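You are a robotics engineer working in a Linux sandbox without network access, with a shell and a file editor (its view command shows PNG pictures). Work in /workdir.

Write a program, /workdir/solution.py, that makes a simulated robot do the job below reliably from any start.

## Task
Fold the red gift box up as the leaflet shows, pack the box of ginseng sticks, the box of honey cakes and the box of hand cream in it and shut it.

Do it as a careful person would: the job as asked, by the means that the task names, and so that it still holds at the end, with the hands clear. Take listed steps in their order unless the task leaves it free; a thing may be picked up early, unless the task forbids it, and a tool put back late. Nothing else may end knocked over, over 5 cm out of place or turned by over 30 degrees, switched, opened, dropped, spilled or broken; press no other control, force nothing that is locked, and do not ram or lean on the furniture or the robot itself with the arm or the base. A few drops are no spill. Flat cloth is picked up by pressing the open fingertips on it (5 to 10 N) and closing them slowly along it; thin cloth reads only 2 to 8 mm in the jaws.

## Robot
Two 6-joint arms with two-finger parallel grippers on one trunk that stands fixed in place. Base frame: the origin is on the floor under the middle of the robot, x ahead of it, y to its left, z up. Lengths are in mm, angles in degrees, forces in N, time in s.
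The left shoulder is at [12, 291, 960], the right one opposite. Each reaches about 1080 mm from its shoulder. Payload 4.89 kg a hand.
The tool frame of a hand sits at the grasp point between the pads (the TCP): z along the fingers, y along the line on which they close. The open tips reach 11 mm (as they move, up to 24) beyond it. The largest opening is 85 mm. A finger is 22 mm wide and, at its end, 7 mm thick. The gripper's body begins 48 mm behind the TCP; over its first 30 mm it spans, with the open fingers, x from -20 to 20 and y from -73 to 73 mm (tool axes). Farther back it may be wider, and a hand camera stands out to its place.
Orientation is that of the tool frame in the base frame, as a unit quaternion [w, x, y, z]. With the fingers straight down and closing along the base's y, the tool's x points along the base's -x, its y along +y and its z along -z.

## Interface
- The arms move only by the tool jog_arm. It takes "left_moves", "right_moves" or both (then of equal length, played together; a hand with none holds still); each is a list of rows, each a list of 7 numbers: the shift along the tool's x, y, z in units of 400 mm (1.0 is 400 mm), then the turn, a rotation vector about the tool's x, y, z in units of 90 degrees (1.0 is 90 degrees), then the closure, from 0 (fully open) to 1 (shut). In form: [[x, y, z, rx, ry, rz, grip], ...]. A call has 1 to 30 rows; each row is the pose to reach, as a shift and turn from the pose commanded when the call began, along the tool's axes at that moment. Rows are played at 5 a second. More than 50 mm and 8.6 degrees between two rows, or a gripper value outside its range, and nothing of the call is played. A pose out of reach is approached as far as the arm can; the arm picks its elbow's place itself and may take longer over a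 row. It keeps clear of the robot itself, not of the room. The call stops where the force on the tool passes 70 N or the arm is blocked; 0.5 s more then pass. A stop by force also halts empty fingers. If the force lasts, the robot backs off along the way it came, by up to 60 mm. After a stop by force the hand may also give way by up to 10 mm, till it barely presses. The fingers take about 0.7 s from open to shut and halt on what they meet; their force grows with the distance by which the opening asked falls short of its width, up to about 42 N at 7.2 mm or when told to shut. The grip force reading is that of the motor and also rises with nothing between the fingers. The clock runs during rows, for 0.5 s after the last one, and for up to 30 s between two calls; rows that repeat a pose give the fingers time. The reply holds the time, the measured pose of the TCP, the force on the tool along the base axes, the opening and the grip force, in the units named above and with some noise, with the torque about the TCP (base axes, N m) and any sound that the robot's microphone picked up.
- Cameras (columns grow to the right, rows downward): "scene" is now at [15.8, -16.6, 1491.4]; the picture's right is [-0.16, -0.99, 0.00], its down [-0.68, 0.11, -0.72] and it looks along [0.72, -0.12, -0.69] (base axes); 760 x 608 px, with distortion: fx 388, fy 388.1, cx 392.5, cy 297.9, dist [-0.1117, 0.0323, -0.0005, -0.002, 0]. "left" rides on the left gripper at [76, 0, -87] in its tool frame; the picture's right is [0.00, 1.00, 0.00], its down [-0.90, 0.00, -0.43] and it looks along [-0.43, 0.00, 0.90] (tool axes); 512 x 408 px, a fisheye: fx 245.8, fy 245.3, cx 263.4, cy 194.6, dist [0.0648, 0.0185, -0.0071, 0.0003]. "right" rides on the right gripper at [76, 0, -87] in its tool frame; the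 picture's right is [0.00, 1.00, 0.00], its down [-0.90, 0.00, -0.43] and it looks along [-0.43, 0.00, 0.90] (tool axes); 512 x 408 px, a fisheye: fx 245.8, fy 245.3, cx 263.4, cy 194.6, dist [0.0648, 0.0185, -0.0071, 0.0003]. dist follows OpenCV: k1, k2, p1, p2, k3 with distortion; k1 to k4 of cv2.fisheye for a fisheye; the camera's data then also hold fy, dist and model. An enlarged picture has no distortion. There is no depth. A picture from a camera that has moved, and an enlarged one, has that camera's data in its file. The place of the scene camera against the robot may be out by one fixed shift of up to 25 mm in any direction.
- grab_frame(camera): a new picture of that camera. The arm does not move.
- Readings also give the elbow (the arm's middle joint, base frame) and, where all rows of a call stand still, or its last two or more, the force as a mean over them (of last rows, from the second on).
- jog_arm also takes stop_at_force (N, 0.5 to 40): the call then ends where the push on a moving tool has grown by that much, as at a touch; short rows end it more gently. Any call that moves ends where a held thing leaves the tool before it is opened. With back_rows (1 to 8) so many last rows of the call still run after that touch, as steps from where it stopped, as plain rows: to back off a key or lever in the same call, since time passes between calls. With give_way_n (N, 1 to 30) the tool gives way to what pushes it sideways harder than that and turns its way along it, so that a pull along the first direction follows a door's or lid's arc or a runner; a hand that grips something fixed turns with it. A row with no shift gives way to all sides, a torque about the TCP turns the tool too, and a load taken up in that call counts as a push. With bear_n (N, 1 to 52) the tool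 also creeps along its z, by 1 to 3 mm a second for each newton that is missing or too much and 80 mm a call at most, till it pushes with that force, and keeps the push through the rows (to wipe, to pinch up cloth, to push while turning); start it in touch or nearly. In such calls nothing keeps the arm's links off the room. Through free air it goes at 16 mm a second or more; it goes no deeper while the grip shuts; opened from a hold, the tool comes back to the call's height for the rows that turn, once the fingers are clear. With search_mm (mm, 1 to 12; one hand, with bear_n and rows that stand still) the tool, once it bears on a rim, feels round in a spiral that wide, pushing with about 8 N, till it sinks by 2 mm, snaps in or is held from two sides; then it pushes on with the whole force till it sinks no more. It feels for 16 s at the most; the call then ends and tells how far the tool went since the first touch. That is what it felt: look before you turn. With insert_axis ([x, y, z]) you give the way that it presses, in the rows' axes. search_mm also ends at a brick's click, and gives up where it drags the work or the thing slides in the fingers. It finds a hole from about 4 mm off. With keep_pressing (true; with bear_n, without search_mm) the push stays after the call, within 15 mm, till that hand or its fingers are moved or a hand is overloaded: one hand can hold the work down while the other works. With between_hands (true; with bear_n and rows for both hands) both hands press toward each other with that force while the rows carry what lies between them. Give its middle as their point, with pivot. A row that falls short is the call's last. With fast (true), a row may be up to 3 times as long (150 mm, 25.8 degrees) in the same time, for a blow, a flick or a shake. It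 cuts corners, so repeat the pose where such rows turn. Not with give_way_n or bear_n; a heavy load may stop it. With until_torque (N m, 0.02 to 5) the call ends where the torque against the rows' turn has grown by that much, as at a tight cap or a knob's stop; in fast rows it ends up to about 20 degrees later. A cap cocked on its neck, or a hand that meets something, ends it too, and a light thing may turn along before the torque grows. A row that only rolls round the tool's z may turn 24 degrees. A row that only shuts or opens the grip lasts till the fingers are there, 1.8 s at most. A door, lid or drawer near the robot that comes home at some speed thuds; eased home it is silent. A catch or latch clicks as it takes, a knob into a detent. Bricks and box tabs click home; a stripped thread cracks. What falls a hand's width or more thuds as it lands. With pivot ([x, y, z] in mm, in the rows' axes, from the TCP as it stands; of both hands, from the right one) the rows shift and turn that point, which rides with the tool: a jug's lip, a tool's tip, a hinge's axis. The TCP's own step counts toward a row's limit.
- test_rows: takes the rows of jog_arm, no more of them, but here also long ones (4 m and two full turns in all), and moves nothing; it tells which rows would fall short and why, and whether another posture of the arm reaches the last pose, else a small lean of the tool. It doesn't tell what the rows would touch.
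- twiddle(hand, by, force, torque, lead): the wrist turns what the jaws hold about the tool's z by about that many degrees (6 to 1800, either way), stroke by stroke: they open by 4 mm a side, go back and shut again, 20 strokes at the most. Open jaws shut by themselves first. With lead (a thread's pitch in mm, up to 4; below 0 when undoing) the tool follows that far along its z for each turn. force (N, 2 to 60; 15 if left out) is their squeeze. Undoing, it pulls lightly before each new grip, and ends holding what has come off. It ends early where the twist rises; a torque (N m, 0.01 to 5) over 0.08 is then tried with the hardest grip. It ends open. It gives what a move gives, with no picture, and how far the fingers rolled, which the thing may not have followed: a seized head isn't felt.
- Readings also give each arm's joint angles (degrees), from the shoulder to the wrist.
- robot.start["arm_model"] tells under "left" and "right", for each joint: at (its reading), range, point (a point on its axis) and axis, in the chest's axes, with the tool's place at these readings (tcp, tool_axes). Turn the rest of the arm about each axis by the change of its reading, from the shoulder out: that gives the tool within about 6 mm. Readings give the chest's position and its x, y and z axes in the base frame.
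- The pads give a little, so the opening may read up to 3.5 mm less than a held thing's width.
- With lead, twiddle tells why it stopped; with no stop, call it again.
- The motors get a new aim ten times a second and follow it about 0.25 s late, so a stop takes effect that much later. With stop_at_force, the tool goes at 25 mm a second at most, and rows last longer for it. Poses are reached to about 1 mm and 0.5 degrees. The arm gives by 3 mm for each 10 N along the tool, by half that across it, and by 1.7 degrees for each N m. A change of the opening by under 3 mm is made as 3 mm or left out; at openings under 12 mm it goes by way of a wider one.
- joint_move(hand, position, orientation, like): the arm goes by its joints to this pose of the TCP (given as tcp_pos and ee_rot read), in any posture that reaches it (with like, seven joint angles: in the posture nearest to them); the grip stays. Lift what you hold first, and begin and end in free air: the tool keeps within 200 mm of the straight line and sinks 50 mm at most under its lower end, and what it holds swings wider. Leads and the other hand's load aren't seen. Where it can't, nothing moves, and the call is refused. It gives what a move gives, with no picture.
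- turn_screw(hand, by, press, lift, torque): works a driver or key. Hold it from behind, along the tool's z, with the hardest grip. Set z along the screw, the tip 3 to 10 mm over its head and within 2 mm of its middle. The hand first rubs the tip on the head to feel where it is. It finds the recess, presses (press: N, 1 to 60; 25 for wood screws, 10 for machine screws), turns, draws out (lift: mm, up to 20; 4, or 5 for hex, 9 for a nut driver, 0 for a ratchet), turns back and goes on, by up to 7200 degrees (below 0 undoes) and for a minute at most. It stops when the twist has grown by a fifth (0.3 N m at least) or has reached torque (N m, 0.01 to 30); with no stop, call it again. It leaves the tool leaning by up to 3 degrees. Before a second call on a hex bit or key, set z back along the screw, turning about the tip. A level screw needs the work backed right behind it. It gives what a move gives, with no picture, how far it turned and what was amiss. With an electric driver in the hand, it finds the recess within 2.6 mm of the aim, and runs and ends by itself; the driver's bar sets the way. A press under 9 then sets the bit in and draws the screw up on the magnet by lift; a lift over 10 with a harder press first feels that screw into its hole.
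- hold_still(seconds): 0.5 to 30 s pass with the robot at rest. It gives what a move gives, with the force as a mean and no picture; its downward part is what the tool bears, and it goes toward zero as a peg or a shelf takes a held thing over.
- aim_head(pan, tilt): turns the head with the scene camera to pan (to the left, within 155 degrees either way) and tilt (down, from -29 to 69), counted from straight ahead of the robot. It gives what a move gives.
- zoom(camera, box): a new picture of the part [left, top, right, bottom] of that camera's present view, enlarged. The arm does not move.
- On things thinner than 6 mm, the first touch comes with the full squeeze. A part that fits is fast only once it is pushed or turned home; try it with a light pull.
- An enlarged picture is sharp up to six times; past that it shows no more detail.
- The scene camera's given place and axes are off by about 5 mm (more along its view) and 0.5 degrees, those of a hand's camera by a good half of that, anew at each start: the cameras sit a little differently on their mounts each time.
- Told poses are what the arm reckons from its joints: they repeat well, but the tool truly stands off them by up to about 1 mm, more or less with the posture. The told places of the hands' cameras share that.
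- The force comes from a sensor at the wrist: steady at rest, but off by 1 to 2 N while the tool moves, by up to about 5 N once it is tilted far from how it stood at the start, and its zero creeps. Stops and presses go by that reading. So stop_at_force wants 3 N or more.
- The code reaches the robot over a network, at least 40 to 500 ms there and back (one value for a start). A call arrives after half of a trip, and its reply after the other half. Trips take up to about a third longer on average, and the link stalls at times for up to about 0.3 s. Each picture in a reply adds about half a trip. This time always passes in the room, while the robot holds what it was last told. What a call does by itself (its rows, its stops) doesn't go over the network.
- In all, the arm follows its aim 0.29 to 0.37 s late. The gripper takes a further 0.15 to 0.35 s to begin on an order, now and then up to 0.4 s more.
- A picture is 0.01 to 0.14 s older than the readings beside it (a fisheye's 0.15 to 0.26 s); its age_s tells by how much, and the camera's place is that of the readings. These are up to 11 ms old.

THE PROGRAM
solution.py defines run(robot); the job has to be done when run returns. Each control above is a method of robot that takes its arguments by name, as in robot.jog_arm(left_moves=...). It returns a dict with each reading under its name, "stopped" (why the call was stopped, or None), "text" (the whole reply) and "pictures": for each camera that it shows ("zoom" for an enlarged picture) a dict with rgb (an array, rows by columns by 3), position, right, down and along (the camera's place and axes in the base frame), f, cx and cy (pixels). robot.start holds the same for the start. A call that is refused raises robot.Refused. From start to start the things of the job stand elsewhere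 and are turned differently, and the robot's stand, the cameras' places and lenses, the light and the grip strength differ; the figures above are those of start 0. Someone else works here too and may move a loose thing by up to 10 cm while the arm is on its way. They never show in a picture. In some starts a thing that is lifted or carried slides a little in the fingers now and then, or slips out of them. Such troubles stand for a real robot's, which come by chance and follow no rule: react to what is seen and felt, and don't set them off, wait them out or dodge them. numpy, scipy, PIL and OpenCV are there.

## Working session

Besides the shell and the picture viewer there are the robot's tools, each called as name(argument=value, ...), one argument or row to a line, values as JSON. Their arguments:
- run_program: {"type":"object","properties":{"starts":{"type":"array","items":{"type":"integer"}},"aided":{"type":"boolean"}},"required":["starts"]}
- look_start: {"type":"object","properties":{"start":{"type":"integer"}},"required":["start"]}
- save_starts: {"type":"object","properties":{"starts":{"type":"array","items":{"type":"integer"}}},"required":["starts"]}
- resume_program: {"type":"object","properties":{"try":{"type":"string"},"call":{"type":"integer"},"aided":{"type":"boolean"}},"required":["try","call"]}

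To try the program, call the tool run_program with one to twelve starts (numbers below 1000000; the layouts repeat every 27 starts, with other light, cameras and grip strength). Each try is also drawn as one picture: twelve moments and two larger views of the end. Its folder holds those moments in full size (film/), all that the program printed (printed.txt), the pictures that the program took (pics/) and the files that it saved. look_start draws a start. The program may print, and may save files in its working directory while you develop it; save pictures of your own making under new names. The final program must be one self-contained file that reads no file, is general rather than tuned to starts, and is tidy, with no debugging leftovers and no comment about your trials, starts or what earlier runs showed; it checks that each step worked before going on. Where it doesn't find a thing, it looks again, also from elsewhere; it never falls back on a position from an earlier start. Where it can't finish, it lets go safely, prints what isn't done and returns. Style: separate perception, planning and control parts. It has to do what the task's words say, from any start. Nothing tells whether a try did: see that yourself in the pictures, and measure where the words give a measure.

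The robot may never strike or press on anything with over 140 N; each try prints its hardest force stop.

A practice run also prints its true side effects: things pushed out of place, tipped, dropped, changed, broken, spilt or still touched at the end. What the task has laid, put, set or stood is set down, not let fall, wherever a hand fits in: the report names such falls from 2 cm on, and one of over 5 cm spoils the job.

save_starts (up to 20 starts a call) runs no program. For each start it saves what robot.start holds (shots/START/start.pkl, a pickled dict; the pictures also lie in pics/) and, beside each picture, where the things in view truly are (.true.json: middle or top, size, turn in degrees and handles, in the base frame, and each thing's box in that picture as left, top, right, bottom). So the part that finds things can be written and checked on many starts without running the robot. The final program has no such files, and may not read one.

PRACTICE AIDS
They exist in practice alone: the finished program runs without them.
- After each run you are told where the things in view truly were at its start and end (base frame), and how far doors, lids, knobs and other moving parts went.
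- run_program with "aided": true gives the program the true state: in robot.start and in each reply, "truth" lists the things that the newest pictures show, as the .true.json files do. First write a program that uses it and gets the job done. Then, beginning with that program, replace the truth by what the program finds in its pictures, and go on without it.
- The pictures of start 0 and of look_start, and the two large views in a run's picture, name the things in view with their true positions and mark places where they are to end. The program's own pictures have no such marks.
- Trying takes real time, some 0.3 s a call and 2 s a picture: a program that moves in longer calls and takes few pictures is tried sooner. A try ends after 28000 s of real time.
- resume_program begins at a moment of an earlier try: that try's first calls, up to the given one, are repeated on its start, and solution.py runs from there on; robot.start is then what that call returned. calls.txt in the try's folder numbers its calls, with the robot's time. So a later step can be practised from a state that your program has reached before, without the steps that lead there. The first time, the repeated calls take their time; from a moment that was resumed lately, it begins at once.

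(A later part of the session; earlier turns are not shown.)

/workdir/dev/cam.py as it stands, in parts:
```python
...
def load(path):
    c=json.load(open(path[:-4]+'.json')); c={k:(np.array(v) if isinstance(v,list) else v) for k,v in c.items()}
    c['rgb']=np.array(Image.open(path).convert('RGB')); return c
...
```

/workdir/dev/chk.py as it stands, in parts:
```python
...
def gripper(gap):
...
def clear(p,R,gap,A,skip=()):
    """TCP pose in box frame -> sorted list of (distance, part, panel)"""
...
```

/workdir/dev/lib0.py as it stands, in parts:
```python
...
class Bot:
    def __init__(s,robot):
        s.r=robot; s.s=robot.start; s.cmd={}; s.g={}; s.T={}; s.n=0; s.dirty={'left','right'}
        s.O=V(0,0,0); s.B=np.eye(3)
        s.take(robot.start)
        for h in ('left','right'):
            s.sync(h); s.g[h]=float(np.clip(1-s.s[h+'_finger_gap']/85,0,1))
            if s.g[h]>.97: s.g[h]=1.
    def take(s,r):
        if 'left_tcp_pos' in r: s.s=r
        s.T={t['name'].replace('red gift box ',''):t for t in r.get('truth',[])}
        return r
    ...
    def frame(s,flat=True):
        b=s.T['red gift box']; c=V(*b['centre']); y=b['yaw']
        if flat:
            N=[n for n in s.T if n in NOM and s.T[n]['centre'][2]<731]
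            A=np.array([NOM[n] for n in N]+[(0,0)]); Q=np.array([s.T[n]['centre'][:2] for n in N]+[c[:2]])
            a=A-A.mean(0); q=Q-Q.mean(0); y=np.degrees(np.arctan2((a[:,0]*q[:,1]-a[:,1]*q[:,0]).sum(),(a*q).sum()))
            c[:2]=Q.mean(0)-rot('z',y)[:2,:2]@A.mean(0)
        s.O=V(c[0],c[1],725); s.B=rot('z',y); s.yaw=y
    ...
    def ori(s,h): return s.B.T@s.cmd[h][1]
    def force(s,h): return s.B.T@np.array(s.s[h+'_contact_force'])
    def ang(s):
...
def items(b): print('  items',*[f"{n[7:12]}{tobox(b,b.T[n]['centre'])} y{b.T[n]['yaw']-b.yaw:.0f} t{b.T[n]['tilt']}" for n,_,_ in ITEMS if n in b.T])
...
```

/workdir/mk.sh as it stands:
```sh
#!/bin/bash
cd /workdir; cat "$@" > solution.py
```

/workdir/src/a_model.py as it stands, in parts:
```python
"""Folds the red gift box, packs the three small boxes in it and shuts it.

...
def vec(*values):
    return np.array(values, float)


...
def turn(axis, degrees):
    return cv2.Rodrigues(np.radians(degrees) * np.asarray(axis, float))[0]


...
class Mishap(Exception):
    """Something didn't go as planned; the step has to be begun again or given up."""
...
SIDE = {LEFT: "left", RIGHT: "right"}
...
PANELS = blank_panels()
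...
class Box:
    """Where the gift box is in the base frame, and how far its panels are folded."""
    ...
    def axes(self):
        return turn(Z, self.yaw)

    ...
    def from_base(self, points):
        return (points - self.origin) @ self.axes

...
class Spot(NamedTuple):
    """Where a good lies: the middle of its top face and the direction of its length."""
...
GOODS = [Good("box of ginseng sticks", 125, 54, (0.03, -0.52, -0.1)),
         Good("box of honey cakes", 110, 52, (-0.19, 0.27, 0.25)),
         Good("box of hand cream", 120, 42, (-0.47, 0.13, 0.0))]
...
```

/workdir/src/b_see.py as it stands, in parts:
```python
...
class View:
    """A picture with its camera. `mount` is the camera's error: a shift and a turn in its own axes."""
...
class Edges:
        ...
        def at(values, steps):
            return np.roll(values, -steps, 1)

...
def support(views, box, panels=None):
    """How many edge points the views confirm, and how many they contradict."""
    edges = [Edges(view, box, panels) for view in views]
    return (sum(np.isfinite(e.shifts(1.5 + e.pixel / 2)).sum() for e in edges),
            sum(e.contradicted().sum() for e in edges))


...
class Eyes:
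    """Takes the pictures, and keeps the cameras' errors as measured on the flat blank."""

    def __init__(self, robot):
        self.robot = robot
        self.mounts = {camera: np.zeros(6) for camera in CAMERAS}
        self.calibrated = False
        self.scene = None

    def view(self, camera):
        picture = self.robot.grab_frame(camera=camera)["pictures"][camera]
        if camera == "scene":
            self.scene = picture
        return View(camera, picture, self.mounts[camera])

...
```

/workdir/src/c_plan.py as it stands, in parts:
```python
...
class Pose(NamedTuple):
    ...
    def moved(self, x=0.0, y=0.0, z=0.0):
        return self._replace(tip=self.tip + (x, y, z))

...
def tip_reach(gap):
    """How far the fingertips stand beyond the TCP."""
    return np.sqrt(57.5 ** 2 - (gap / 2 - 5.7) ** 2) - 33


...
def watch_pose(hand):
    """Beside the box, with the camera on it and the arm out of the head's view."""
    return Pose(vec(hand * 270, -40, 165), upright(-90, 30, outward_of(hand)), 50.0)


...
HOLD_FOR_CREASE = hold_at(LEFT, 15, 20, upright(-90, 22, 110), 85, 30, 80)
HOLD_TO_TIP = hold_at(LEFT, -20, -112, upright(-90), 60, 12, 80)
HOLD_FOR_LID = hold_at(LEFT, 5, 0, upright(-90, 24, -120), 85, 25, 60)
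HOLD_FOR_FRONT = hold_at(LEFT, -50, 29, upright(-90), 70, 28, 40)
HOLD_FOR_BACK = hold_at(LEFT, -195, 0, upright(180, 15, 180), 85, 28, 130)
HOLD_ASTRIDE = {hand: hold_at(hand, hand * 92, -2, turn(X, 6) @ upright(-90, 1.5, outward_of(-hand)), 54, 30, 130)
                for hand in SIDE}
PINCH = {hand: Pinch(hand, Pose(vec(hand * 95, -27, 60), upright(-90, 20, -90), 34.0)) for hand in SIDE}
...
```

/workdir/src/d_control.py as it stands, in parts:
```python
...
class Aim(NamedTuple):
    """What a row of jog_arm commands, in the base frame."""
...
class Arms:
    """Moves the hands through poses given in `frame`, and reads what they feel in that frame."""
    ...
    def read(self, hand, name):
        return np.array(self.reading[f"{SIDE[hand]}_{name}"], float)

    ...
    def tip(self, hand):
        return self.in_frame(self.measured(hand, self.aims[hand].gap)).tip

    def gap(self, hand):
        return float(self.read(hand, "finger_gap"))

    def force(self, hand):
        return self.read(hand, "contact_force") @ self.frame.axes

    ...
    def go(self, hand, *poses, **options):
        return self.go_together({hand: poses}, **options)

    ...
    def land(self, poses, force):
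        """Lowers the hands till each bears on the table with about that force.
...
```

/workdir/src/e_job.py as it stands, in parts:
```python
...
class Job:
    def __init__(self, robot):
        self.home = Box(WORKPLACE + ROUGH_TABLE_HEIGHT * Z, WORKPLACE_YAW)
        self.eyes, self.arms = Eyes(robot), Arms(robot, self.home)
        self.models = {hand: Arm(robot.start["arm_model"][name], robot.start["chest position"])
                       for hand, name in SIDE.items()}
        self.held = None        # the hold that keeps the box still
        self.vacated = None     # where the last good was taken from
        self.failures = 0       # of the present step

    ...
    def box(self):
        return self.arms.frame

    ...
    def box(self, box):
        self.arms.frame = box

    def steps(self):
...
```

```bash
cd /workdir && df -h . | tail -1 && cat > dev/hook.py <<'E'


# ---------------------------------------------------------------- DEV HOOK (not in the final program)
import builtins, pickle, hashlib, sys, time, os, traceback
np.set_printoptions(precision=1, suppress=True, linewidth=220)
RESUME = None      # (run folder, step index)
STOP_AFTER = None
RESCUE = True
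def log(*a):
    with open('log.txt', 'a') as f: builtins.print(*a, file=f)
def print(*a):
    builtins.print(*a); log('!!', *a)
TN = {'front': 'front wall', 'back': 'back wall', 'lid': 'lid', 'flap': 'tuck flap'}
for _s in SIDE.values():
    TN.update({f'{_s} front ear': f'{_s} front ear', f'{_s} back ear': f'{_s} back ear', f'{_s} wing': f'{_s} lid wing', f'{_s} outer': f'{_s} outer wall', f'{_s} strip': f'{_s} wall top', f'{_s} inner': f'{_s} inner wall'})
SH = {k: ''.join(w[0] for w in k.split()) if ' ' in k else {'front': 'F', 'back': 'B', 'lid': 'L', 'flap': 'T'}[k] for k in TN}
class Spy:
    def __init__(s, r): s.r = r; s.start = r.start; s.n = 0; s.T = {}; s.now = {}; s.take(r.start)
    def take(s, rep):
        s.now = {t['name'].replace('red gift box ', ''): t for t in rep.get('truth', [])}; s.T.update(s.now); return rep
    def __getattr__(s, k):
        f = getattr(s.r, k)
        if k == 'Refused': return f
        def call(**a):
            s.n += 1; return s.take(f(**a))
        return call
def true_box(spy):
    b = spy.T.get('red gift box')
    if not b: return None
    yaw = b['yaw']; c = vec(*b['centre'])
    return Box(vec(c[0], c[1], 725), yaw, {**dict.fromkeys(PANELS, 0.), **{k: float(spy.T[n]['now']) for k, n in TN.items() if n in spy.T}})
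def folds(f): return ' '.join(f'{SH[k]}={v:.0f}' for k, v in f.items() if k in SH and abs(v) > 2.5)
SPY = None; LOOKS = []
_take = Arms.take
def take(self, reply):
    _take(self, reply); fr = sys._getframe(1)
    while fr.f_code.co_name in ('go', 'go_together', 'wait', 'set_gap'): fr = fr.f_back
    o = f"#{SPY.n} {fr.f_code.co_name}:{fr.f_lineno - fr.f_code.co_firstlineno}"
    for h in SIDE:
        if np.linalg.norm(self.tip(h) - self.at_home_tip(h)) > 12: o += f" {SIDE[h][0]}{self.tip(h)} F{self.force(h)} g{self.gap(h):.0f}"
    ch = {k: float(SPY.now[n]['now']) for k, n in TN.items() if n in SPY.now and abs(SPY.now[n]['now'] - self.box_seen.get(k, 0)) > 2.5}
    self.box_seen.update(ch); o += ' | ' + ' '.join(f'{SH[k]}={v:.0f}' for k, v in ch.items())
    for n in ['red gift box'] + [g.name for g in GOODS]:
        t = SPY.now.get(n)
        if t:
            v = vec(*t['centre'], t['yaw'], t['tilt'])
            if abs(v - self.box_seen.get(n, 0)).max() > 2.5: self.box_seen[n] = v; o += f" {n[7:12] if n[0] == 'b' else 'BOX'}{self.frame.from_base(v[:3])}y{v[3] - self.frame.yaw:.0f}t{v[4]:.0f}"
    log(o, (reply['stopped'] or '')[:110], *[l[:200] for l in reply['text'].split('\n') if 'reach' in l or 'heard' in l])
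Arms.take = take; Arms.box_seen = {}; Arms.at_home_tip = lambda self, h: watch_pose(h).tip
def pic_id(v): return v.camera, hashlib.md5(np.ascontiguousarray(v.picture['rgb'], np.uint8).tobytes()).hexdigest()
PICS = []
_vi = View.__init__
def vi(self, camera, picture, mount): _vi(self, camera, picture, mount); PICS.append(pic_id(self))
View.__init__ = vi
_bv = Eyes.box_views
def bv(self, box): self.last = _bv(self, box); return self.last
Eyes.box_views = bv
def keep(**k):
    LOOKS.append(dict(k, n=SPY.n)); pickle.dump(LOOKS, open('looks.pkl', 'wb'))
def plain(b): return b and (b.origin, b.yaw, b.folds)
_track = Eyes.track
def track(self, box, doubts):
    t0 = time.process_time()
    try: found = _track(self, box, doubts)
    except Mishap: found = None
    tb = true_box(SPY); keep(kind='track', box=plain(box), doubts=doubts, found=plain(found), truth=plain(tb), mounts=dict(self.mounts), cal=self.calibrated, pics=[pic_id(v) for v in self.last])
    o = f'  LOOK#{SPY.n} {time.process_time() - t0:.1f}s '
    if found: o += f"{found.origin} {found.yaw:.1f} moved{box.from_base(found.origin)[:2]} sup{[tuple(map(int, support([v], found))) for v in self.last]} " + ' '.join(f'{SH[k]}={found.folds[k]:.0f}' for k in doubts)
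    else: o += 'FAILED'
    if tb and found:
        e = tb.from_base(found.origin); o += f" ERR{e} y{found.yaw - tb.yaw:.1f} " + ' '.join(f'{SH[k]}{found.folds[k] - tb.folds[k]:+.0f}' for k in TN if abs(found.folds[k] - tb.folds[k]) > 4)
    if tb and RESCUE and (not found or np.linalg.norm(e[:2]) > (4 if self.calibrated else 8) or any(abs(found.folds[k] - tb.folds[k]) > 7 for k in doubts)):
        o += ' RESCUED'; found = tb
    log(o)
    if not found: raise Mishap("the gift box can't be made out")
    return found
Eyes.track = track
_cal = Eyes.calibrate
def cal(self, box, views):
    m0 = dict(self.mounts); found = _cal(self, box, views); tb = true_box(SPY)
    keep(kind='cal', box=plain(box), found=plain(found), truth=plain(tb), mounts=m0, pics=[pic_id(v) for v in views] + PICS[-1:])
    log(f'  CAL {found.origin} {found.yaw:.1f}', tb and f'ERR{tb.from_base(found.origin)} y{found.yaw - tb.yaw:.1f}', *[f'{k}{np.round(v, 2).tolist()}' for k, v in self.mounts.items()]); return found
Eyes.calibrate = cal
_fg = find_good
def find_good(view, good, middle, reach):
    s = _fg(view, good, middle, reach); t = SPY.T.get(good.name)
    keep(kind='good', good=good.name, middle=middle, reach=reach, found=s and tuple(s), truth=t, mounts={view.camera: np.r_[view.told_axes @ (view.position - view.picture['position']), np.degrees(cv2.Rodrigues(view.axes @ view.told_axes.T)[0].ravel())]}, pics=[pic_id(view)])
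    log(f'  GOOD#{SPY.n} {good.name[7:12]} {view.camera} r{reach}', s and f'{s.middle} {s.heading:.0f}', t and s and f"ERR{(s.middle - t['centre'])[:2] @ turn(Z, t['yaw'])[:2, :2]} y{(s.heading - t['yaw'] + 90) % 180 - 90:.1f}"); return s
_sib = Eyes.sees_in_box
def sib(self, good, box, height):
    r = _sib(self, good, box, height); keep(kind='inbox', good=good.name, box=plain(box), height=height, found=r, mounts=dict(self.mounts), pics=PICS[-1:]); log(f'  INBOX {good.name} {r}'); return r
Eyes.sees_in_box = sib
HOLDS = [HOLD_FOR_CREASE, HOLD_TO_TIP, HOLD_FOR_LID, HOLD_FOR_FRONT, HOLD_FOR_BACK, *HOLD_ASTRIDE.values(), *PINCH.values()]
_attempt = Job.attempt
def attempt(self, name, step):
    k = [n for n, _ in self.steps()].index(name)
    if RESUME and k < RESUME[1]: return True
    if RESUME and k == RESUME[1]:
        S = pickle.load(open(RESUME[0] + f'/state{k}.pkl', 'rb')); SPY.n = S['n']; SPY.T = {**S['T'], **SPY.T}
        self.home, self.box = Box(*S['home']), Box(*S['box']); self.held = None if S['held'] is None else HOLDS[S['held']]; self.vacated = S['vacated'] and Spot(*S['vacated'])
        self.eyes.mounts, self.eyes.calibrated, self.eyes.scene = S['mounts'], S['cal'], S['scene'] and dict(S['scene'], rgb=np.zeros((608, 760, 3), np.uint8))
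        self.arms.aims = {h: Aim(*a) for h, a in S['aims'].items()}; self.arms.unsure = S['unsure']; self.arms.clicks = S['clicks']
    if STOP_AFTER is not None and k > STOP_AFTER: return False
    S = dict(n=SPY.n, T=SPY.T, home=plain(self.home), box=plain(self.box), held=next((i for i, h in enumerate(HOLDS) if h is self.held), None), vacated=self.vacated and tuple(self.vacated), mounts=self.eyes.mounts, cal=self.eyes.calibrated,
             scene=self.eyes.scene and dict(self.eyes.scene, rgb=None), aims={h: tuple(a) for h, a in self.arms.aims.items()}, unsure=self.arms.unsure, clicks=self.arms.clicks, model=SPY.start['arm_model'], chest=SPY.start['chest position'])
    pickle.dump(S, open(f'state{k}.pkl', 'wb')); log(f'== STEP {k} after call {SPY.n} t={self.arms.reading["time_s"]} real={time.time() - T0:.0f}: {name}')
    return _attempt(self, name, step)
Job.attempt = attempt
_run = run; T0 = time.time()
def run(robot):
    global SPY
    SPY = Spy(robot)
    if RESUME:
        S = pickle.load(open(RESUME[0] + f'/state{RESUME[1]}.pkl', 'rb')); SPY.start = dict(robot.start, arm_model=S['model']); SPY.start['chest position'] = S['chest']
        if 'left_tcp_pos' not in SPY.start: SPY.start.update(robot.hold_still(seconds=.5)); pickle.dump(dict(S, n=S['n'] + 1), open('resumed.pkl', 'wb'))
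    try: _run(SPY)
    except Exception: log(traceback.format_exc()); raise
    log(f'== END call {SPY.n} real={time.time() - T0:.0f}')
E
cat > dev/dry.py <<'E'
import sys,pickle,json,glob
sys.path.insert(0,'dev')
exec(''.join(open(f).read() for f in sorted(glob.glob('src/*.py'))))
import chk,kin
np.set_printoptions(precision=0,suppress=True,linewidth=220)
N=int(sys.argv[1]); VERB=sys.argv[2:] 
st=pickle.load(open(f'shots/{N}/start.pkl','rb')); T={t['name']:t for t in json.load(open(f'shots/{N}/pics/000_scene.true.json'))['things']}
K={h:kin.Kin(st['arm_model'][h]) for h in('left','right')}
SH={'front':'F','back':'B','lid':'L','flap':'T'}
for s in SIDE.values(): SH.update({f'{s} front ear':s[0]+'fe',f'{s} back ear':s[0]+'be',f'{s} wing':s[0]+'w',f'{s} outer':s[0]+'o',f'{s} strip':s[0]+'t',f'{s} inner':s[0]+'i'})
def foot(p,a,q,b):
    t=np.linalg.lstsq(np.stack([a,-b],1),q-p,rcond=None)[0]; return p+a*t[0]
def arm(h,q):
    p,R,P,A=K[h].fk(q); W2=foot(P[4],A[4],P[5],A[5]); W1=foot(P[3],A[3],P[4],A[4]); S=foot(P[0],A[0],P[1],A[1])
    n=A[3]*np.sign(A[3]@(W1-S)); Fe=W1-n*127; E=P[2]+n*((Fe-P[2])@n); u=(W2-W1)/100
    seg=[(p-R[:,2]*150,W2-R[:,2]*20,42),(W1-u*20,W2,42),(Fe-n*20,W1,42),(E,Fe,42),(E,E-n*0+n*130,60)]
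    return np.array([(*(a+(b-a)*t),r) for a,b,r in seg for t in np.linspace(0,1,8)])
class Robot:
    start=st; n=0; t=0
    def __init__(s):
        s.q={h:K[h].at.copy() for h in K}; s.p={h:(np.array(st[h+'_tcp_pos']),Rotation.from_quat(np.roll(st[h+'_ee_rot'],-1)).as_matrix(),85.) for h in K}
    def reply(s):
        r=dict(stopped=None,text='heard: click')
        for h,(p,R,g) in s.p.items():
            r[h+'_tcp_pos']=p; r[h+'_ee_rot']=np.roll(Rotation.from_matrix(R).as_quat(),1); low=(p+R[:,2]*tip_reach(g))[2]-11*abs(R[2,0])-(g/2+7)*abs(R[2,1])-725-(3 if job.held and SIDE[job.held.hand]==h else 0)
            r[h+'_contact_force']=vec(0,0,3.4*max(0,-low)); r[h+'_finger_gap']=g+7 if g in(46,44,34) or abs(g-round(g))<1e-6 and round(g) in(46,44,34) and h=='right' else 9.6 if g<1 else g
        return r
    def hold_still(s,seconds): s.t+=seconds; return s.reply()
    def jog_arm(s,stop_at_force=None,**m):
        s.n+=1; fr=sys._getframe(1)
        while fr.f_code.co_name in('go','go_together','wait','set_gap'): fr=fr.f_back
        tag=f'{fr.f_code.co_name}:{fr.f_lineno-fr.f_code.co_firstlineno}'; p0=dict(s.p); n=len(next(iter(m.values()))); assert n<=30; s.t+=n*.2+.5
        best={}; pair=999; err=0; box=job.box; A={SH[k]:v for k,v in box.folds.items() if k in SH}
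        for i in range(n):
            for k,rows in m.items():
                h=k[:-6]; r=np.array(rows[i]); p,R,_=p0[h]; p1=p+R@r[:3]*400; R1=R@Rotation.from_rotvec(r[3:6]*90,degrees=True).as_matrix()
                assert np.linalg.norm(p1-s.p[h][0])<50 and np.degrees(Rotation.from_matrix(s.p[h][1].T@R1).magnitude())<8.6 and 0<=r[6]<=1
                s.p[h]=(p1,R1,85*(1-r[6])); s.q[h],e=K[h].ik(p1,R1,s.q[h],40); err=max(err,e)
                if VERB and (tag.split(':')[0] in VERB or VERB==['all']):
                    for d,part,pn in chk.clear(box.from_base(p1),box.axes.T@R1,s.p[h][2],A,skip=('table',))[:6]:
                        if pn!='table' and d<best.get(pn,(12,))[0]: best[pn]=(d,part,i)
            if i%2==0 or i==n-1:
                F=[np.vstack([arm(h,s.q[h]),np.pad(np.vstack(list(chk.gripper(s.p[h][2]).values()))[::5]@s.p[h][1].T+s.p[h][0],((0,0),(0,1)))]) for h in K]
                pair=min(pair,(np.linalg.norm(F[0][:,None,:3]-F[1][:,:3],axis=2)-F[0][:,None,3]-F[1][:,3]).min())
        if err>1 or pair<25 or best: print(' ',s.n,tag,list(m),f'rows{n}',f'IKERR{err:.0f} {s.q}' if err>1 else '',f'pair{pair:.0f}' if pair<25 else '',*[f'{pn}-{v[1]}:{v[0]:.0f}@{v[2]}' for pn,v in best.items()])
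        return s.reply()
Eyes.find_blank=lambda s,e:(Box(vec(*T['red gift box']['centre'][:2],725),T['red gift box']['yaw']),View('scene',st['pictures']['scene'],np.zeros(6)))
Eyes.aim=lambda s,p:None; Eyes.track=lambda s,b,d:b; Eyes.box_views=lambda s,b:[]; Eyes.calibrate=lambda s,b,v:b; Eyes.sees_in_box=lambda *a:True
SP={g.name:Spot(vec(*T[g.name]['centre'][:2],746),T[g.name]['yaw']) for g in GOODS}
Eyes.spot_from_head=lambda s,g,m,r:SP[g.name]; Eyes.spot_from_hand=lambda s,h,g,m:SP[g.name]
_bn=Job.bring_nearer
def bn(s,g): print('  fetch',g[3:]); _bn(s,g); SP[g.good.name]=s.vacated
Job.bring_nearer=bn
def boe(s,hand,pose_at,force,out):
    s.go(hand,pose_at(0,-8).moved(z=100)); s.land({hand:pose_at(0,-8)},3.5); s.go(hand,pose_at(0,force/1.6)); return force/1.6
Arms.bear_on_edge=boe
robot=Robot(); job=Job(robot)
import os
only=os.environ.get('ONLY')
for k,(name,step) in enumerate(job.steps()):
    if only and str(k) not in only.split(','): continue
    if not only: print(k,name,robot.n,f'{robot.t:.0f}s')
    assert job.attempt(name,step)
E
time python3 dev/dry.py 0
```

```text
/dev/vda        252G  1.7G   80G   3% /
0 slide the blank to the workplace 0 0s
1 crease the front wall 20 36s
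  29 crease_front:9 ['right_moves'] rows16  pair14
  30 watch:1 ['right_moves'] rows27  pair16
2 raise the lid end 30 57s
3 fold up the front wall 45 90s
4 fold up the back wall 55 124s
5 turn in the right front ear 65 159s
6 turn in the right back ear 68 178s
7 turn in the left front ear 71 197s
8 turn in the left back ear 80 225s
9 set the front and back walls upright 83 244s
10 raise the left outer wall 88 258s
11 lock the left inner wall 97 274s
12 raise the right outer wall 106 297s
13 lock the right inner wall 121 322s
14 pack the box of ginseng sticks 130 345s
15 pack the box of honey cakes 150 375s
16 pack the box of hand cream 167 399s
17 turn in the right wing 184 424s
18 turn in the left wing 194 458s
19 crease the flap 206 494s
20 shut the lid 212 517s
real	0m10.512s
user	0m10.648s
sys	0m0.056s
```

```bash
cd /workdir && python3 dev/dry.py 0 carry pack pinch let_go come_over lift_off hold pick_up crease_flap place_blank 2>&1 | grep -v "^[0-9]" | cut -c1-200; for n in $(seq 0 26); do echo "$n: $(ONLY=0,14,15,16 python3 dev/dry.py $n 2>&1 | tr '\n' ' ' | cut -c1-300)"; done
```

```text
  29 crease_front:9 ['right_moves'] rows16  pair14
  30 watch:1 ['right_moves'] rows27  pair16
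  32 lift_off:3 ['left_moves'] rows3   base-pad:0@0
  38 lift_off:3 ['left_moves'] rows3   F-fol:0@0
  46 lift_off:3 ['left_moves'] rows3   base-pad:0@0
  56 lift_off:3 ['left_moves'] rows3   base-pad:0@0 lo-fol:5@0
  72 lift_off:3 ['left_moves'] rows3   li-pad:0@0 lt-pad:5@0 lo-pad:11@0
  107 lift_off:3 ['right_moves'] rows3   base-pad:0@0 ro-pad:0@0 rfe-link:11@1
  131 lift_off:3 ['left_moves'] rows3   base-pad:0@0 lt-body:5@0 lo-link:6@0 li-body:6@0
  144 carry:2 ['right_moves'] rows6   T-link:11@5
  146 carry:2 ['right_moves'] rows5   T-link:9@2 L-link:7@4
  147 pack:15 ['right_moves'] rows5   L-link:5@4 F-fol:5@4
  148 pack:16 ['right_moves'] rows4   F-fol:0@0 L-link:4@0
  149 pack:17 ['right_moves'] rows6   L-link:6@0 F-fol:8@0 T-link:10@2
  161 carry:2 ['right_moves'] rows5   T-link:11@4
  163 carry:2 ['right_moves'] rows5   T-link:10@2 L-link:7@4
  164 pack:15 ['right_moves'] rows5   L-link:5@4 F-link:5@4
  165 pack:16 ['right_moves'] rows4   F-fol:0@0 L-link:4@0
  166 pack:17 ['right_moves'] rows5   L-link:6@0 F-fol:9@0 T-link:9@1
  176 carry:2 ['right_moves'] rows3   rw-link:12@2
  177 carry:2 ['right_moves'] rows4   rw-link:8@0
  178 carry:2 ['right_moves'] rows6   T-link:11@5
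  180 carry:2 ['right_moves'] rows5   T-link:10@2 lw-link:6@4 L-link:7@4
  181 pack:15 ['right_moves'] rows5   lw-link:4@4 L-link:5@4
  182 pack:16 ['right_moves'] rows4   lw-link:4@0 L-link:5@0 F-fol:7@0
  183 pack:17 ['right_moves'] rows5   lw-link:6@0 L-link:7@0 T-link:9@1
  189 pinch:10 ['left_moves'] rows4   lfe-pad:0@0 lt-pad:0@0 lo-pad:2@0 li-pad:2@0
  190 pinch:11 ['left_moves'] rows2   lfe-pad:0@0 lt-pad:0@0 lo-pad:2@0 li-pad:2@0
  195 let_go:4 ['left_moves'] rows4   F-link:10@0
  201 pinch:10 ['right_moves'] rows4   rfe-pad:0@0 rt-pad:0@0 ro-pad:2@0 ri-pad:2@0
  202 pinch:11 ['right_moves'] rows2   rfe-pad:0@0 rt-pad:0@0 ro-pad:2@0 ri-pad:2@0
  208 crease_flap:5 ['left_moves'] rows4   T-pad:0@0
  209 crease_flap:6 ['left_moves'] rows24   T-pad:0@1
  211 crease_flap:9 ['left_moves'] rows4   T-pad:7@0
  213 let_go:4 ['right_moves'] rows4   F-link:10@0
0: 
1: 
2: 
3: 
4: 
5: 
6: 
7:   fetch (40, np.float64(4.7727272727272725), np.float64(1.3636363636363635)) 
8:   fetch (40, np.float64(7.795454545454545), np.float64(2.227272727272727)) 
9:   fetch (40, np.float64(22.90909090909091), np.float64(6.545454545454545)) 
10: 
11:   fetch (40, np.float64(4.7727272727272725), np.float64(1.3636363636363635)) 
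12: 
13: 
14: 
15:   fetch (40, np.float64(19.886363636363637), np.float64(5.6818181818181825)) 
16:   fetch (40, np.float64(13.84090909090909), np.float64(3.9545454545454546)) 
17:   fetch (40, np.float64(22.90909090909091), np.float64(6.545454545454545)) 
18:   fetch (40, np.float64(1.75), np.float64(0.5)) 
19:   fetch (40, np.float64(4.7727272727272725), np.float64(1.3636363636363635)) 
20:   fetch (40, np.float64(7.795454545454545), np.float64(2.227272727272727)) 
21:   fetch (40, np.float64(10.818181818181818), np.float64(3.090909090909091)) 
22: 
23: 
24: 
25:   fetch (40, np.float64(1.75), np.float64(0.5)) 
26: 
```

```bash
cd /workdir && ./mk.sh src/*.py dev/hook.py && python3 -c "import solution"
```

```text
(no output)
```

run_program(
  starts=[17,8],
  aided=true,
)

```text
start 17: the program ran to its end; ended at 600 s after 277 calls; force stops 4, the hardest at 74 N; side effects: none; picture: runs/037_start17/film.png
truly, at the start (base frame, mm): red gift box middle [703.0, -174.0, 726.0], turned -71.0 degrees; box of ginseng sticks middle [950.0, -396.0, 737.0], turned -52.0 degrees; red gift box inside top [706.0, -173.0, 728.0], turned -71.0 degrees; box of honey cakes middle [1023.0, -340.0, 737.0], turned -52.0 degrees; box of hand cream middle [1095.0, -283.0, 737.0], turned -52.0 degrees; red gift box right front ear middle [651.0, -320.0, 726.0], turned to -0.0 degrees (shut 90.0, open 0.0); red gift box front wall middle [611.0, -205.0, 726.0], turned to 0.0 degrees (shut 90.0, open 0.0); red gift box left inner wall middle [633.0, 32.0, 726.0], turned to 0.0 degrees (shut 90.0, open 0.0); red gift box left wall top middle [646.0, -6.0, 726.0], turned to 0.0 degrees (shut 90.0, open 0.0); red gift box left front ear middle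 [574.0, -89.0, 726.0], turned to -0.0 degrees (shut 90.0, open 0.0); red gift box left outer wall middle [659.0, -45.0, 726.0], turned to -0.0 degrees (shut 90.0, open 0.0); red gift box right outer wall middle [746.0, -303.0, 726.0], turned to -0.0 degrees (shut 90.0, open 0.0); red gift box right wall top middle [759.0, -342.0, 726.0], turned to 0.0 degrees (shut 90.0, open 0.0); red gift box right inner wall middle [772.0, -380.0, 726.0], turned to 0.0 degrees (shut 90.0, open 0.0); red gift box left back ear middle [754.0, -29.0, 726.0], turned to 0.0 degrees (shut 90.0, open 0.0); red gift box left lid wing middle [847.0, -4.0, 726.0], turned to 0.0 degrees (shut 90.0, open 0.0)
truly, at the end (base frame, mm): red gift box middle [587.0, 29.0, 726.0], turned -89.0 degrees; box of ginseng sticks middle [950.0, -396.0, 737.0], turned -52.0 degrees; red gift box inside top [591.0, 29.0, 728.0], turned -89.0 degrees; box of honey cakes middle [1023.0, -340.0, 737.0], turned -52.0 degrees; box of hand cream middle [1095.0, -283.0, 737.0], turned -52.0 degrees; red gift box right lid wing middle [654.0, -85.0, 858.0], turned to 1.5 degrees (shut 90.0, open 0.0); red gift box left inner wall middle [585.0, 188.0, 791.0], turned to -8.1 degrees (shut 90.0, open 0.0); red gift box right inner wall middle [591.0, -188.0, 727.0], turned to 0.2 degrees (shut 90.0, open 0.0); red gift box left wall top middle [584.0, 197.0, 752.0], turned to 93.4 degrees (shut 90.0, open 0.0); red gift box right wall top middle [590.0, -148.0, 727.0], turned to 0.8 degrees (shut 90.0, open 0.0); red gift box right front ear middle [555.0, -69.0, 764.0], turned to 85.4 degrees (shut 90.0, open 0.0); red gift box left lid wing middle [651.0, 145.0, 858.0], turned to 1.1 degrees (shut 90.0, open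 0.0); red gift box right outer wall middle [589.0, -107.0, 727.0], turned to 0.0 degrees (shut 90.0, open 0.0); red gift box right back ear middle [623.0, -67.0, 764.0], turned to 87.1 degrees (shut 90.0, open 0.0); red gift box left outer wall middle [585.0, 163.0, 738.0], turned to 17.3 degrees (shut 90.0, open 0.0); red gift box left front ear middle [552.0, 125.0, 764.0], turned to 86.3 degrees (shut 90.0, open 0.0)
truly, parts that move: red gift box right front ear turns from 90 (shut) to 0 (open) degrees: -0 at the start, -44.6 to 145.2 on the way, 85.4 at the end; red gift box front wall turns from 90 (shut) to 0 (open) degrees: 0 at the start, 0 to 151.2 on the way, 88 at the end; red gift box left inner wall turns from 90 (shut) to 0 (open) degrees: 0 at the start, -8.1 to 14.5 on the way, -8.1 at the end; red gift box left wall top turns from 90 (shut) to 0 (open) degrees: 0 at the start, -0.8 to 160.4 on the way, 93.4 at the end; red gift box left front ear turns from 90 (shut) to 0 (open) degrees: -0 at the start, -44.6 to 146.1 on the way, 86.3 at the end; red gift box left outer wall turns from 90 (shut) to 0 (open) degrees: -0 at the start, -4 to 90.3 on the way, 17.3 at the end; red gift box right outer wall turns from 90 (shut) to 0 (open) degrees: -0 at the start, -0 to 1.1 on the way, 0 at the end; red gift box right wall top turns from 90 (shut) to 0 (open) degrees: 0 at the start, -0.1 to 0.9 on the way, 0.8 at the end
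Could not slide the blank to the workplace: stopped in row 10 (left hand): the force on the tool passed its limit at 70 N (the readings are from after the stop); the commanded pose is now the measured one
Could not lock the left inner wall: stopped in row 8 (left hand): the force on the tool passed its limit at 74 N (the readings are from after the stop); the commanded pose is now the measured one
Could not lock the left inner wall: the left outer panel is folded by only 19 degrees
Could not lock the left inner wall: stopped in row 7 (left hand): the force on the tool passed its limit at 70 N (the readings are from after the stop); the commanded pose is now the measured one
Could not lock the left inner wall: stopped in row 8 (left hand): the force on the tool passed its limit at 70 N (the readings are from after the stop); the commanded pose is now the measured one
Not done: lock the left inner wall; raise the right outer wall; lock the right inner wall; pack the box of ginseng sticks; pack the box of honey cakes; pack the box of hand cream; turn in the right wing; turn in the left wing; crease the flap; shut the lid

start 8: the program ran to its end; ended at 457 s after 267 calls; force stops 4, the hardest at 77 N; side effects: none; picture: runs/037_start8/film.png
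truly, at the start (base frame, mm): red gift box middle [764.0, -132.0, 726.0], turned -16.0 degrees; box of ginseng sticks middle [961.0, -430.0, 737.0], turned -44.0 degrees; red gift box inside top [765.0, -128.0, 728.0], turned -16.0 degrees; box of honey cakes middle [1026.0, -364.0, 737.0], turned -44.0 degrees; box of hand cream middle [1090.0, -298.0, 737.0], turned -44.0 degrees; red gift box left lid wing middle [705.0, 83.0, 726.0], turned to 0.0 degrees (shut 90.0, open 0.0); red gift box left back ear middle [673.0, -8.0, 726.0], turned to 0.0 degrees (shut 90.0, open 0.0); red gift box left inner wall middle [555.0, -73.0, 726.0], turned to 0.0 degrees (shut 90.0, open 0.0); red gift box left wall top middle [594.0, -84.0, 726.0], turned to 0.0 degrees (shut 90.0, open 0.0); red gift box left front ear middle [621.0, -191.0, 726.0], turned to -0.0 degrees (shut 90.0, open 0.0); red gift box left outer wall middle [633.0, -95.0, 726.0], turned to -0.0 degrees (shut 90.0, open 0.0); red gift box lid middle [816.0, 52.0, 726.0], turned to -0.0 degrees (shut 90.0, open 0.0); red gift box tuck flap middle [840.0, 140.0, 726.0], turned to -0.0 degrees (shut 90.0, open 0.0); red gift box back wall middle [790.0, -39.0, 726.0], turned to -0.0 degrees (shut 90.0, open 0.0); red gift box front wall middle [738.0, -225.0, 726.0], turned to 0.0 degrees (shut 90.0, open 0.0)
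truly, at the end (base frame, mm): red gift box middle [585.0, 24.0, 726.0], turned -87.0 degrees; box of ginseng sticks middle [961.0, -430.0, 737.0], turned -44.0 degrees; red gift box inside top [589.0, 25.0, 728.0], turned -87.0 degrees; box of honey cakes middle [1026.0, -364.0, 737.0], turned -44.0 degrees; box of hand cream middle [1090.0, -298.0, 737.0], turned -44.0 degrees; red gift box left inner wall middle [577.0, 199.0, 817.0], turned to 1.5 degrees (shut 90.0, open 0.0); red gift box right lid wing middle [660.0, -87.0, 858.0], turned to 2.6 degrees (shut 90.0, open 0.0); red gift box left wall top middle [578.0, 176.0, 784.0], turned to 7.4 degrees (shut 90.0, open 0.0); red gift box right inner wall middle [596.0, -193.0, 727.0], turned to -0.0 degrees (shut 90.0, open 0.0); red gift box right front ear middle [554.0, -73.0, 765.0], turned to 87.7 degrees (shut 90.0, open 0.0); red gift box right wall top middle [594.0, -152.0, 727.0], turned to 0.1 degrees (shut 90.0, open 0.0); red gift box left lid wing middle [649.0, 143.0, 858.0], turned to 1.0 degrees (shut 90.0, open 0.0); red gift box right back ear middle [626.0, -70.0, 765.0], turned to 88.4 degrees (shut 90.0, open 0.0); red gift box right outer wall middle [592.0, -112.0, 726.0], turned to -0.0 degrees (shut 90.0, open 0.0); red gift box left outer wall middle [579.0, 148.0, 754.0], turned to 46.4 degrees (shut 90.0, open 0.0); red gift box left front ear middle [544.0, 120.0, 765.0], turned to 84.0 degrees (shut 90.0, open 0.0)
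truly, parts that move: red gift box left lid wing turns from 90 (shut) to 0 (open) degrees: 0 at the start, 0 to 1.1 on the way, 1 at the end; red gift box left back ear turns from 90 (shut) to 0 (open) degrees: 0 at the start, -34 to 146.3 on the way, 86 at the end; red gift box left inner wall turns from 90 (shut) to 0 (open) degrees: 0 at the start, -3.3 to 15 on the way, 1.5 at the end; red gift box left wall top turns from 90 (shut) to 0 (open) degrees: 0 at the start, -1.6 to 16.9 on the way, 7.4 at the end; red gift box left front ear turns from 90 (shut) to 0 (open) degrees: -0 at the start, -29.7 to 143.1 on the way, 84 at the end; red gift box left outer wall turns from 90 (shut) to 0 (open) degrees: -0 at the start, -0 to 90.3 on the way, 46.4 at the end; red gift box lid turns from 90 (shut) to 0 (open) degrees: -0 at the start, -0.9 to 6 on the way, 0.2 at the end; red gift box tuck flap turns from 90 (shut) to 0 (open) degrees: -0 at the start, -0 to -0 on the way, -0 at the end
Could not lock the left inner wall: stopped in row 8 (left hand): the force on the tool passed its limit at 76 N (the readings are from after the stop); the commanded pose is now the measured one
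Could not lock the left inner wall: stopped in row 8 (left hand): the force on the tool passed its limit at 77 N (the readings are from after the stop); the commanded pose is now the measured one
Could not lock the left inner wall: stopped in row 7 (left hand): the force on the tool passed its limit at 71 N (the readings are from after the stop); the commanded pose is now the measured one
Could not lock the left inner wall: stopped in row 8 (left hand): the force on the tool passed its limit at 75 N (the readings are from after the stop); the commanded pose is now the measured one
Not done: lock the left inner wall; raise the right outer wall; lock the right inner wall; pack the box of ginseng sticks; pack the box of honey cakes; pack the box of hand cream; turn in the right wing; turn in the left wing; crease the flap; shut the lid
```

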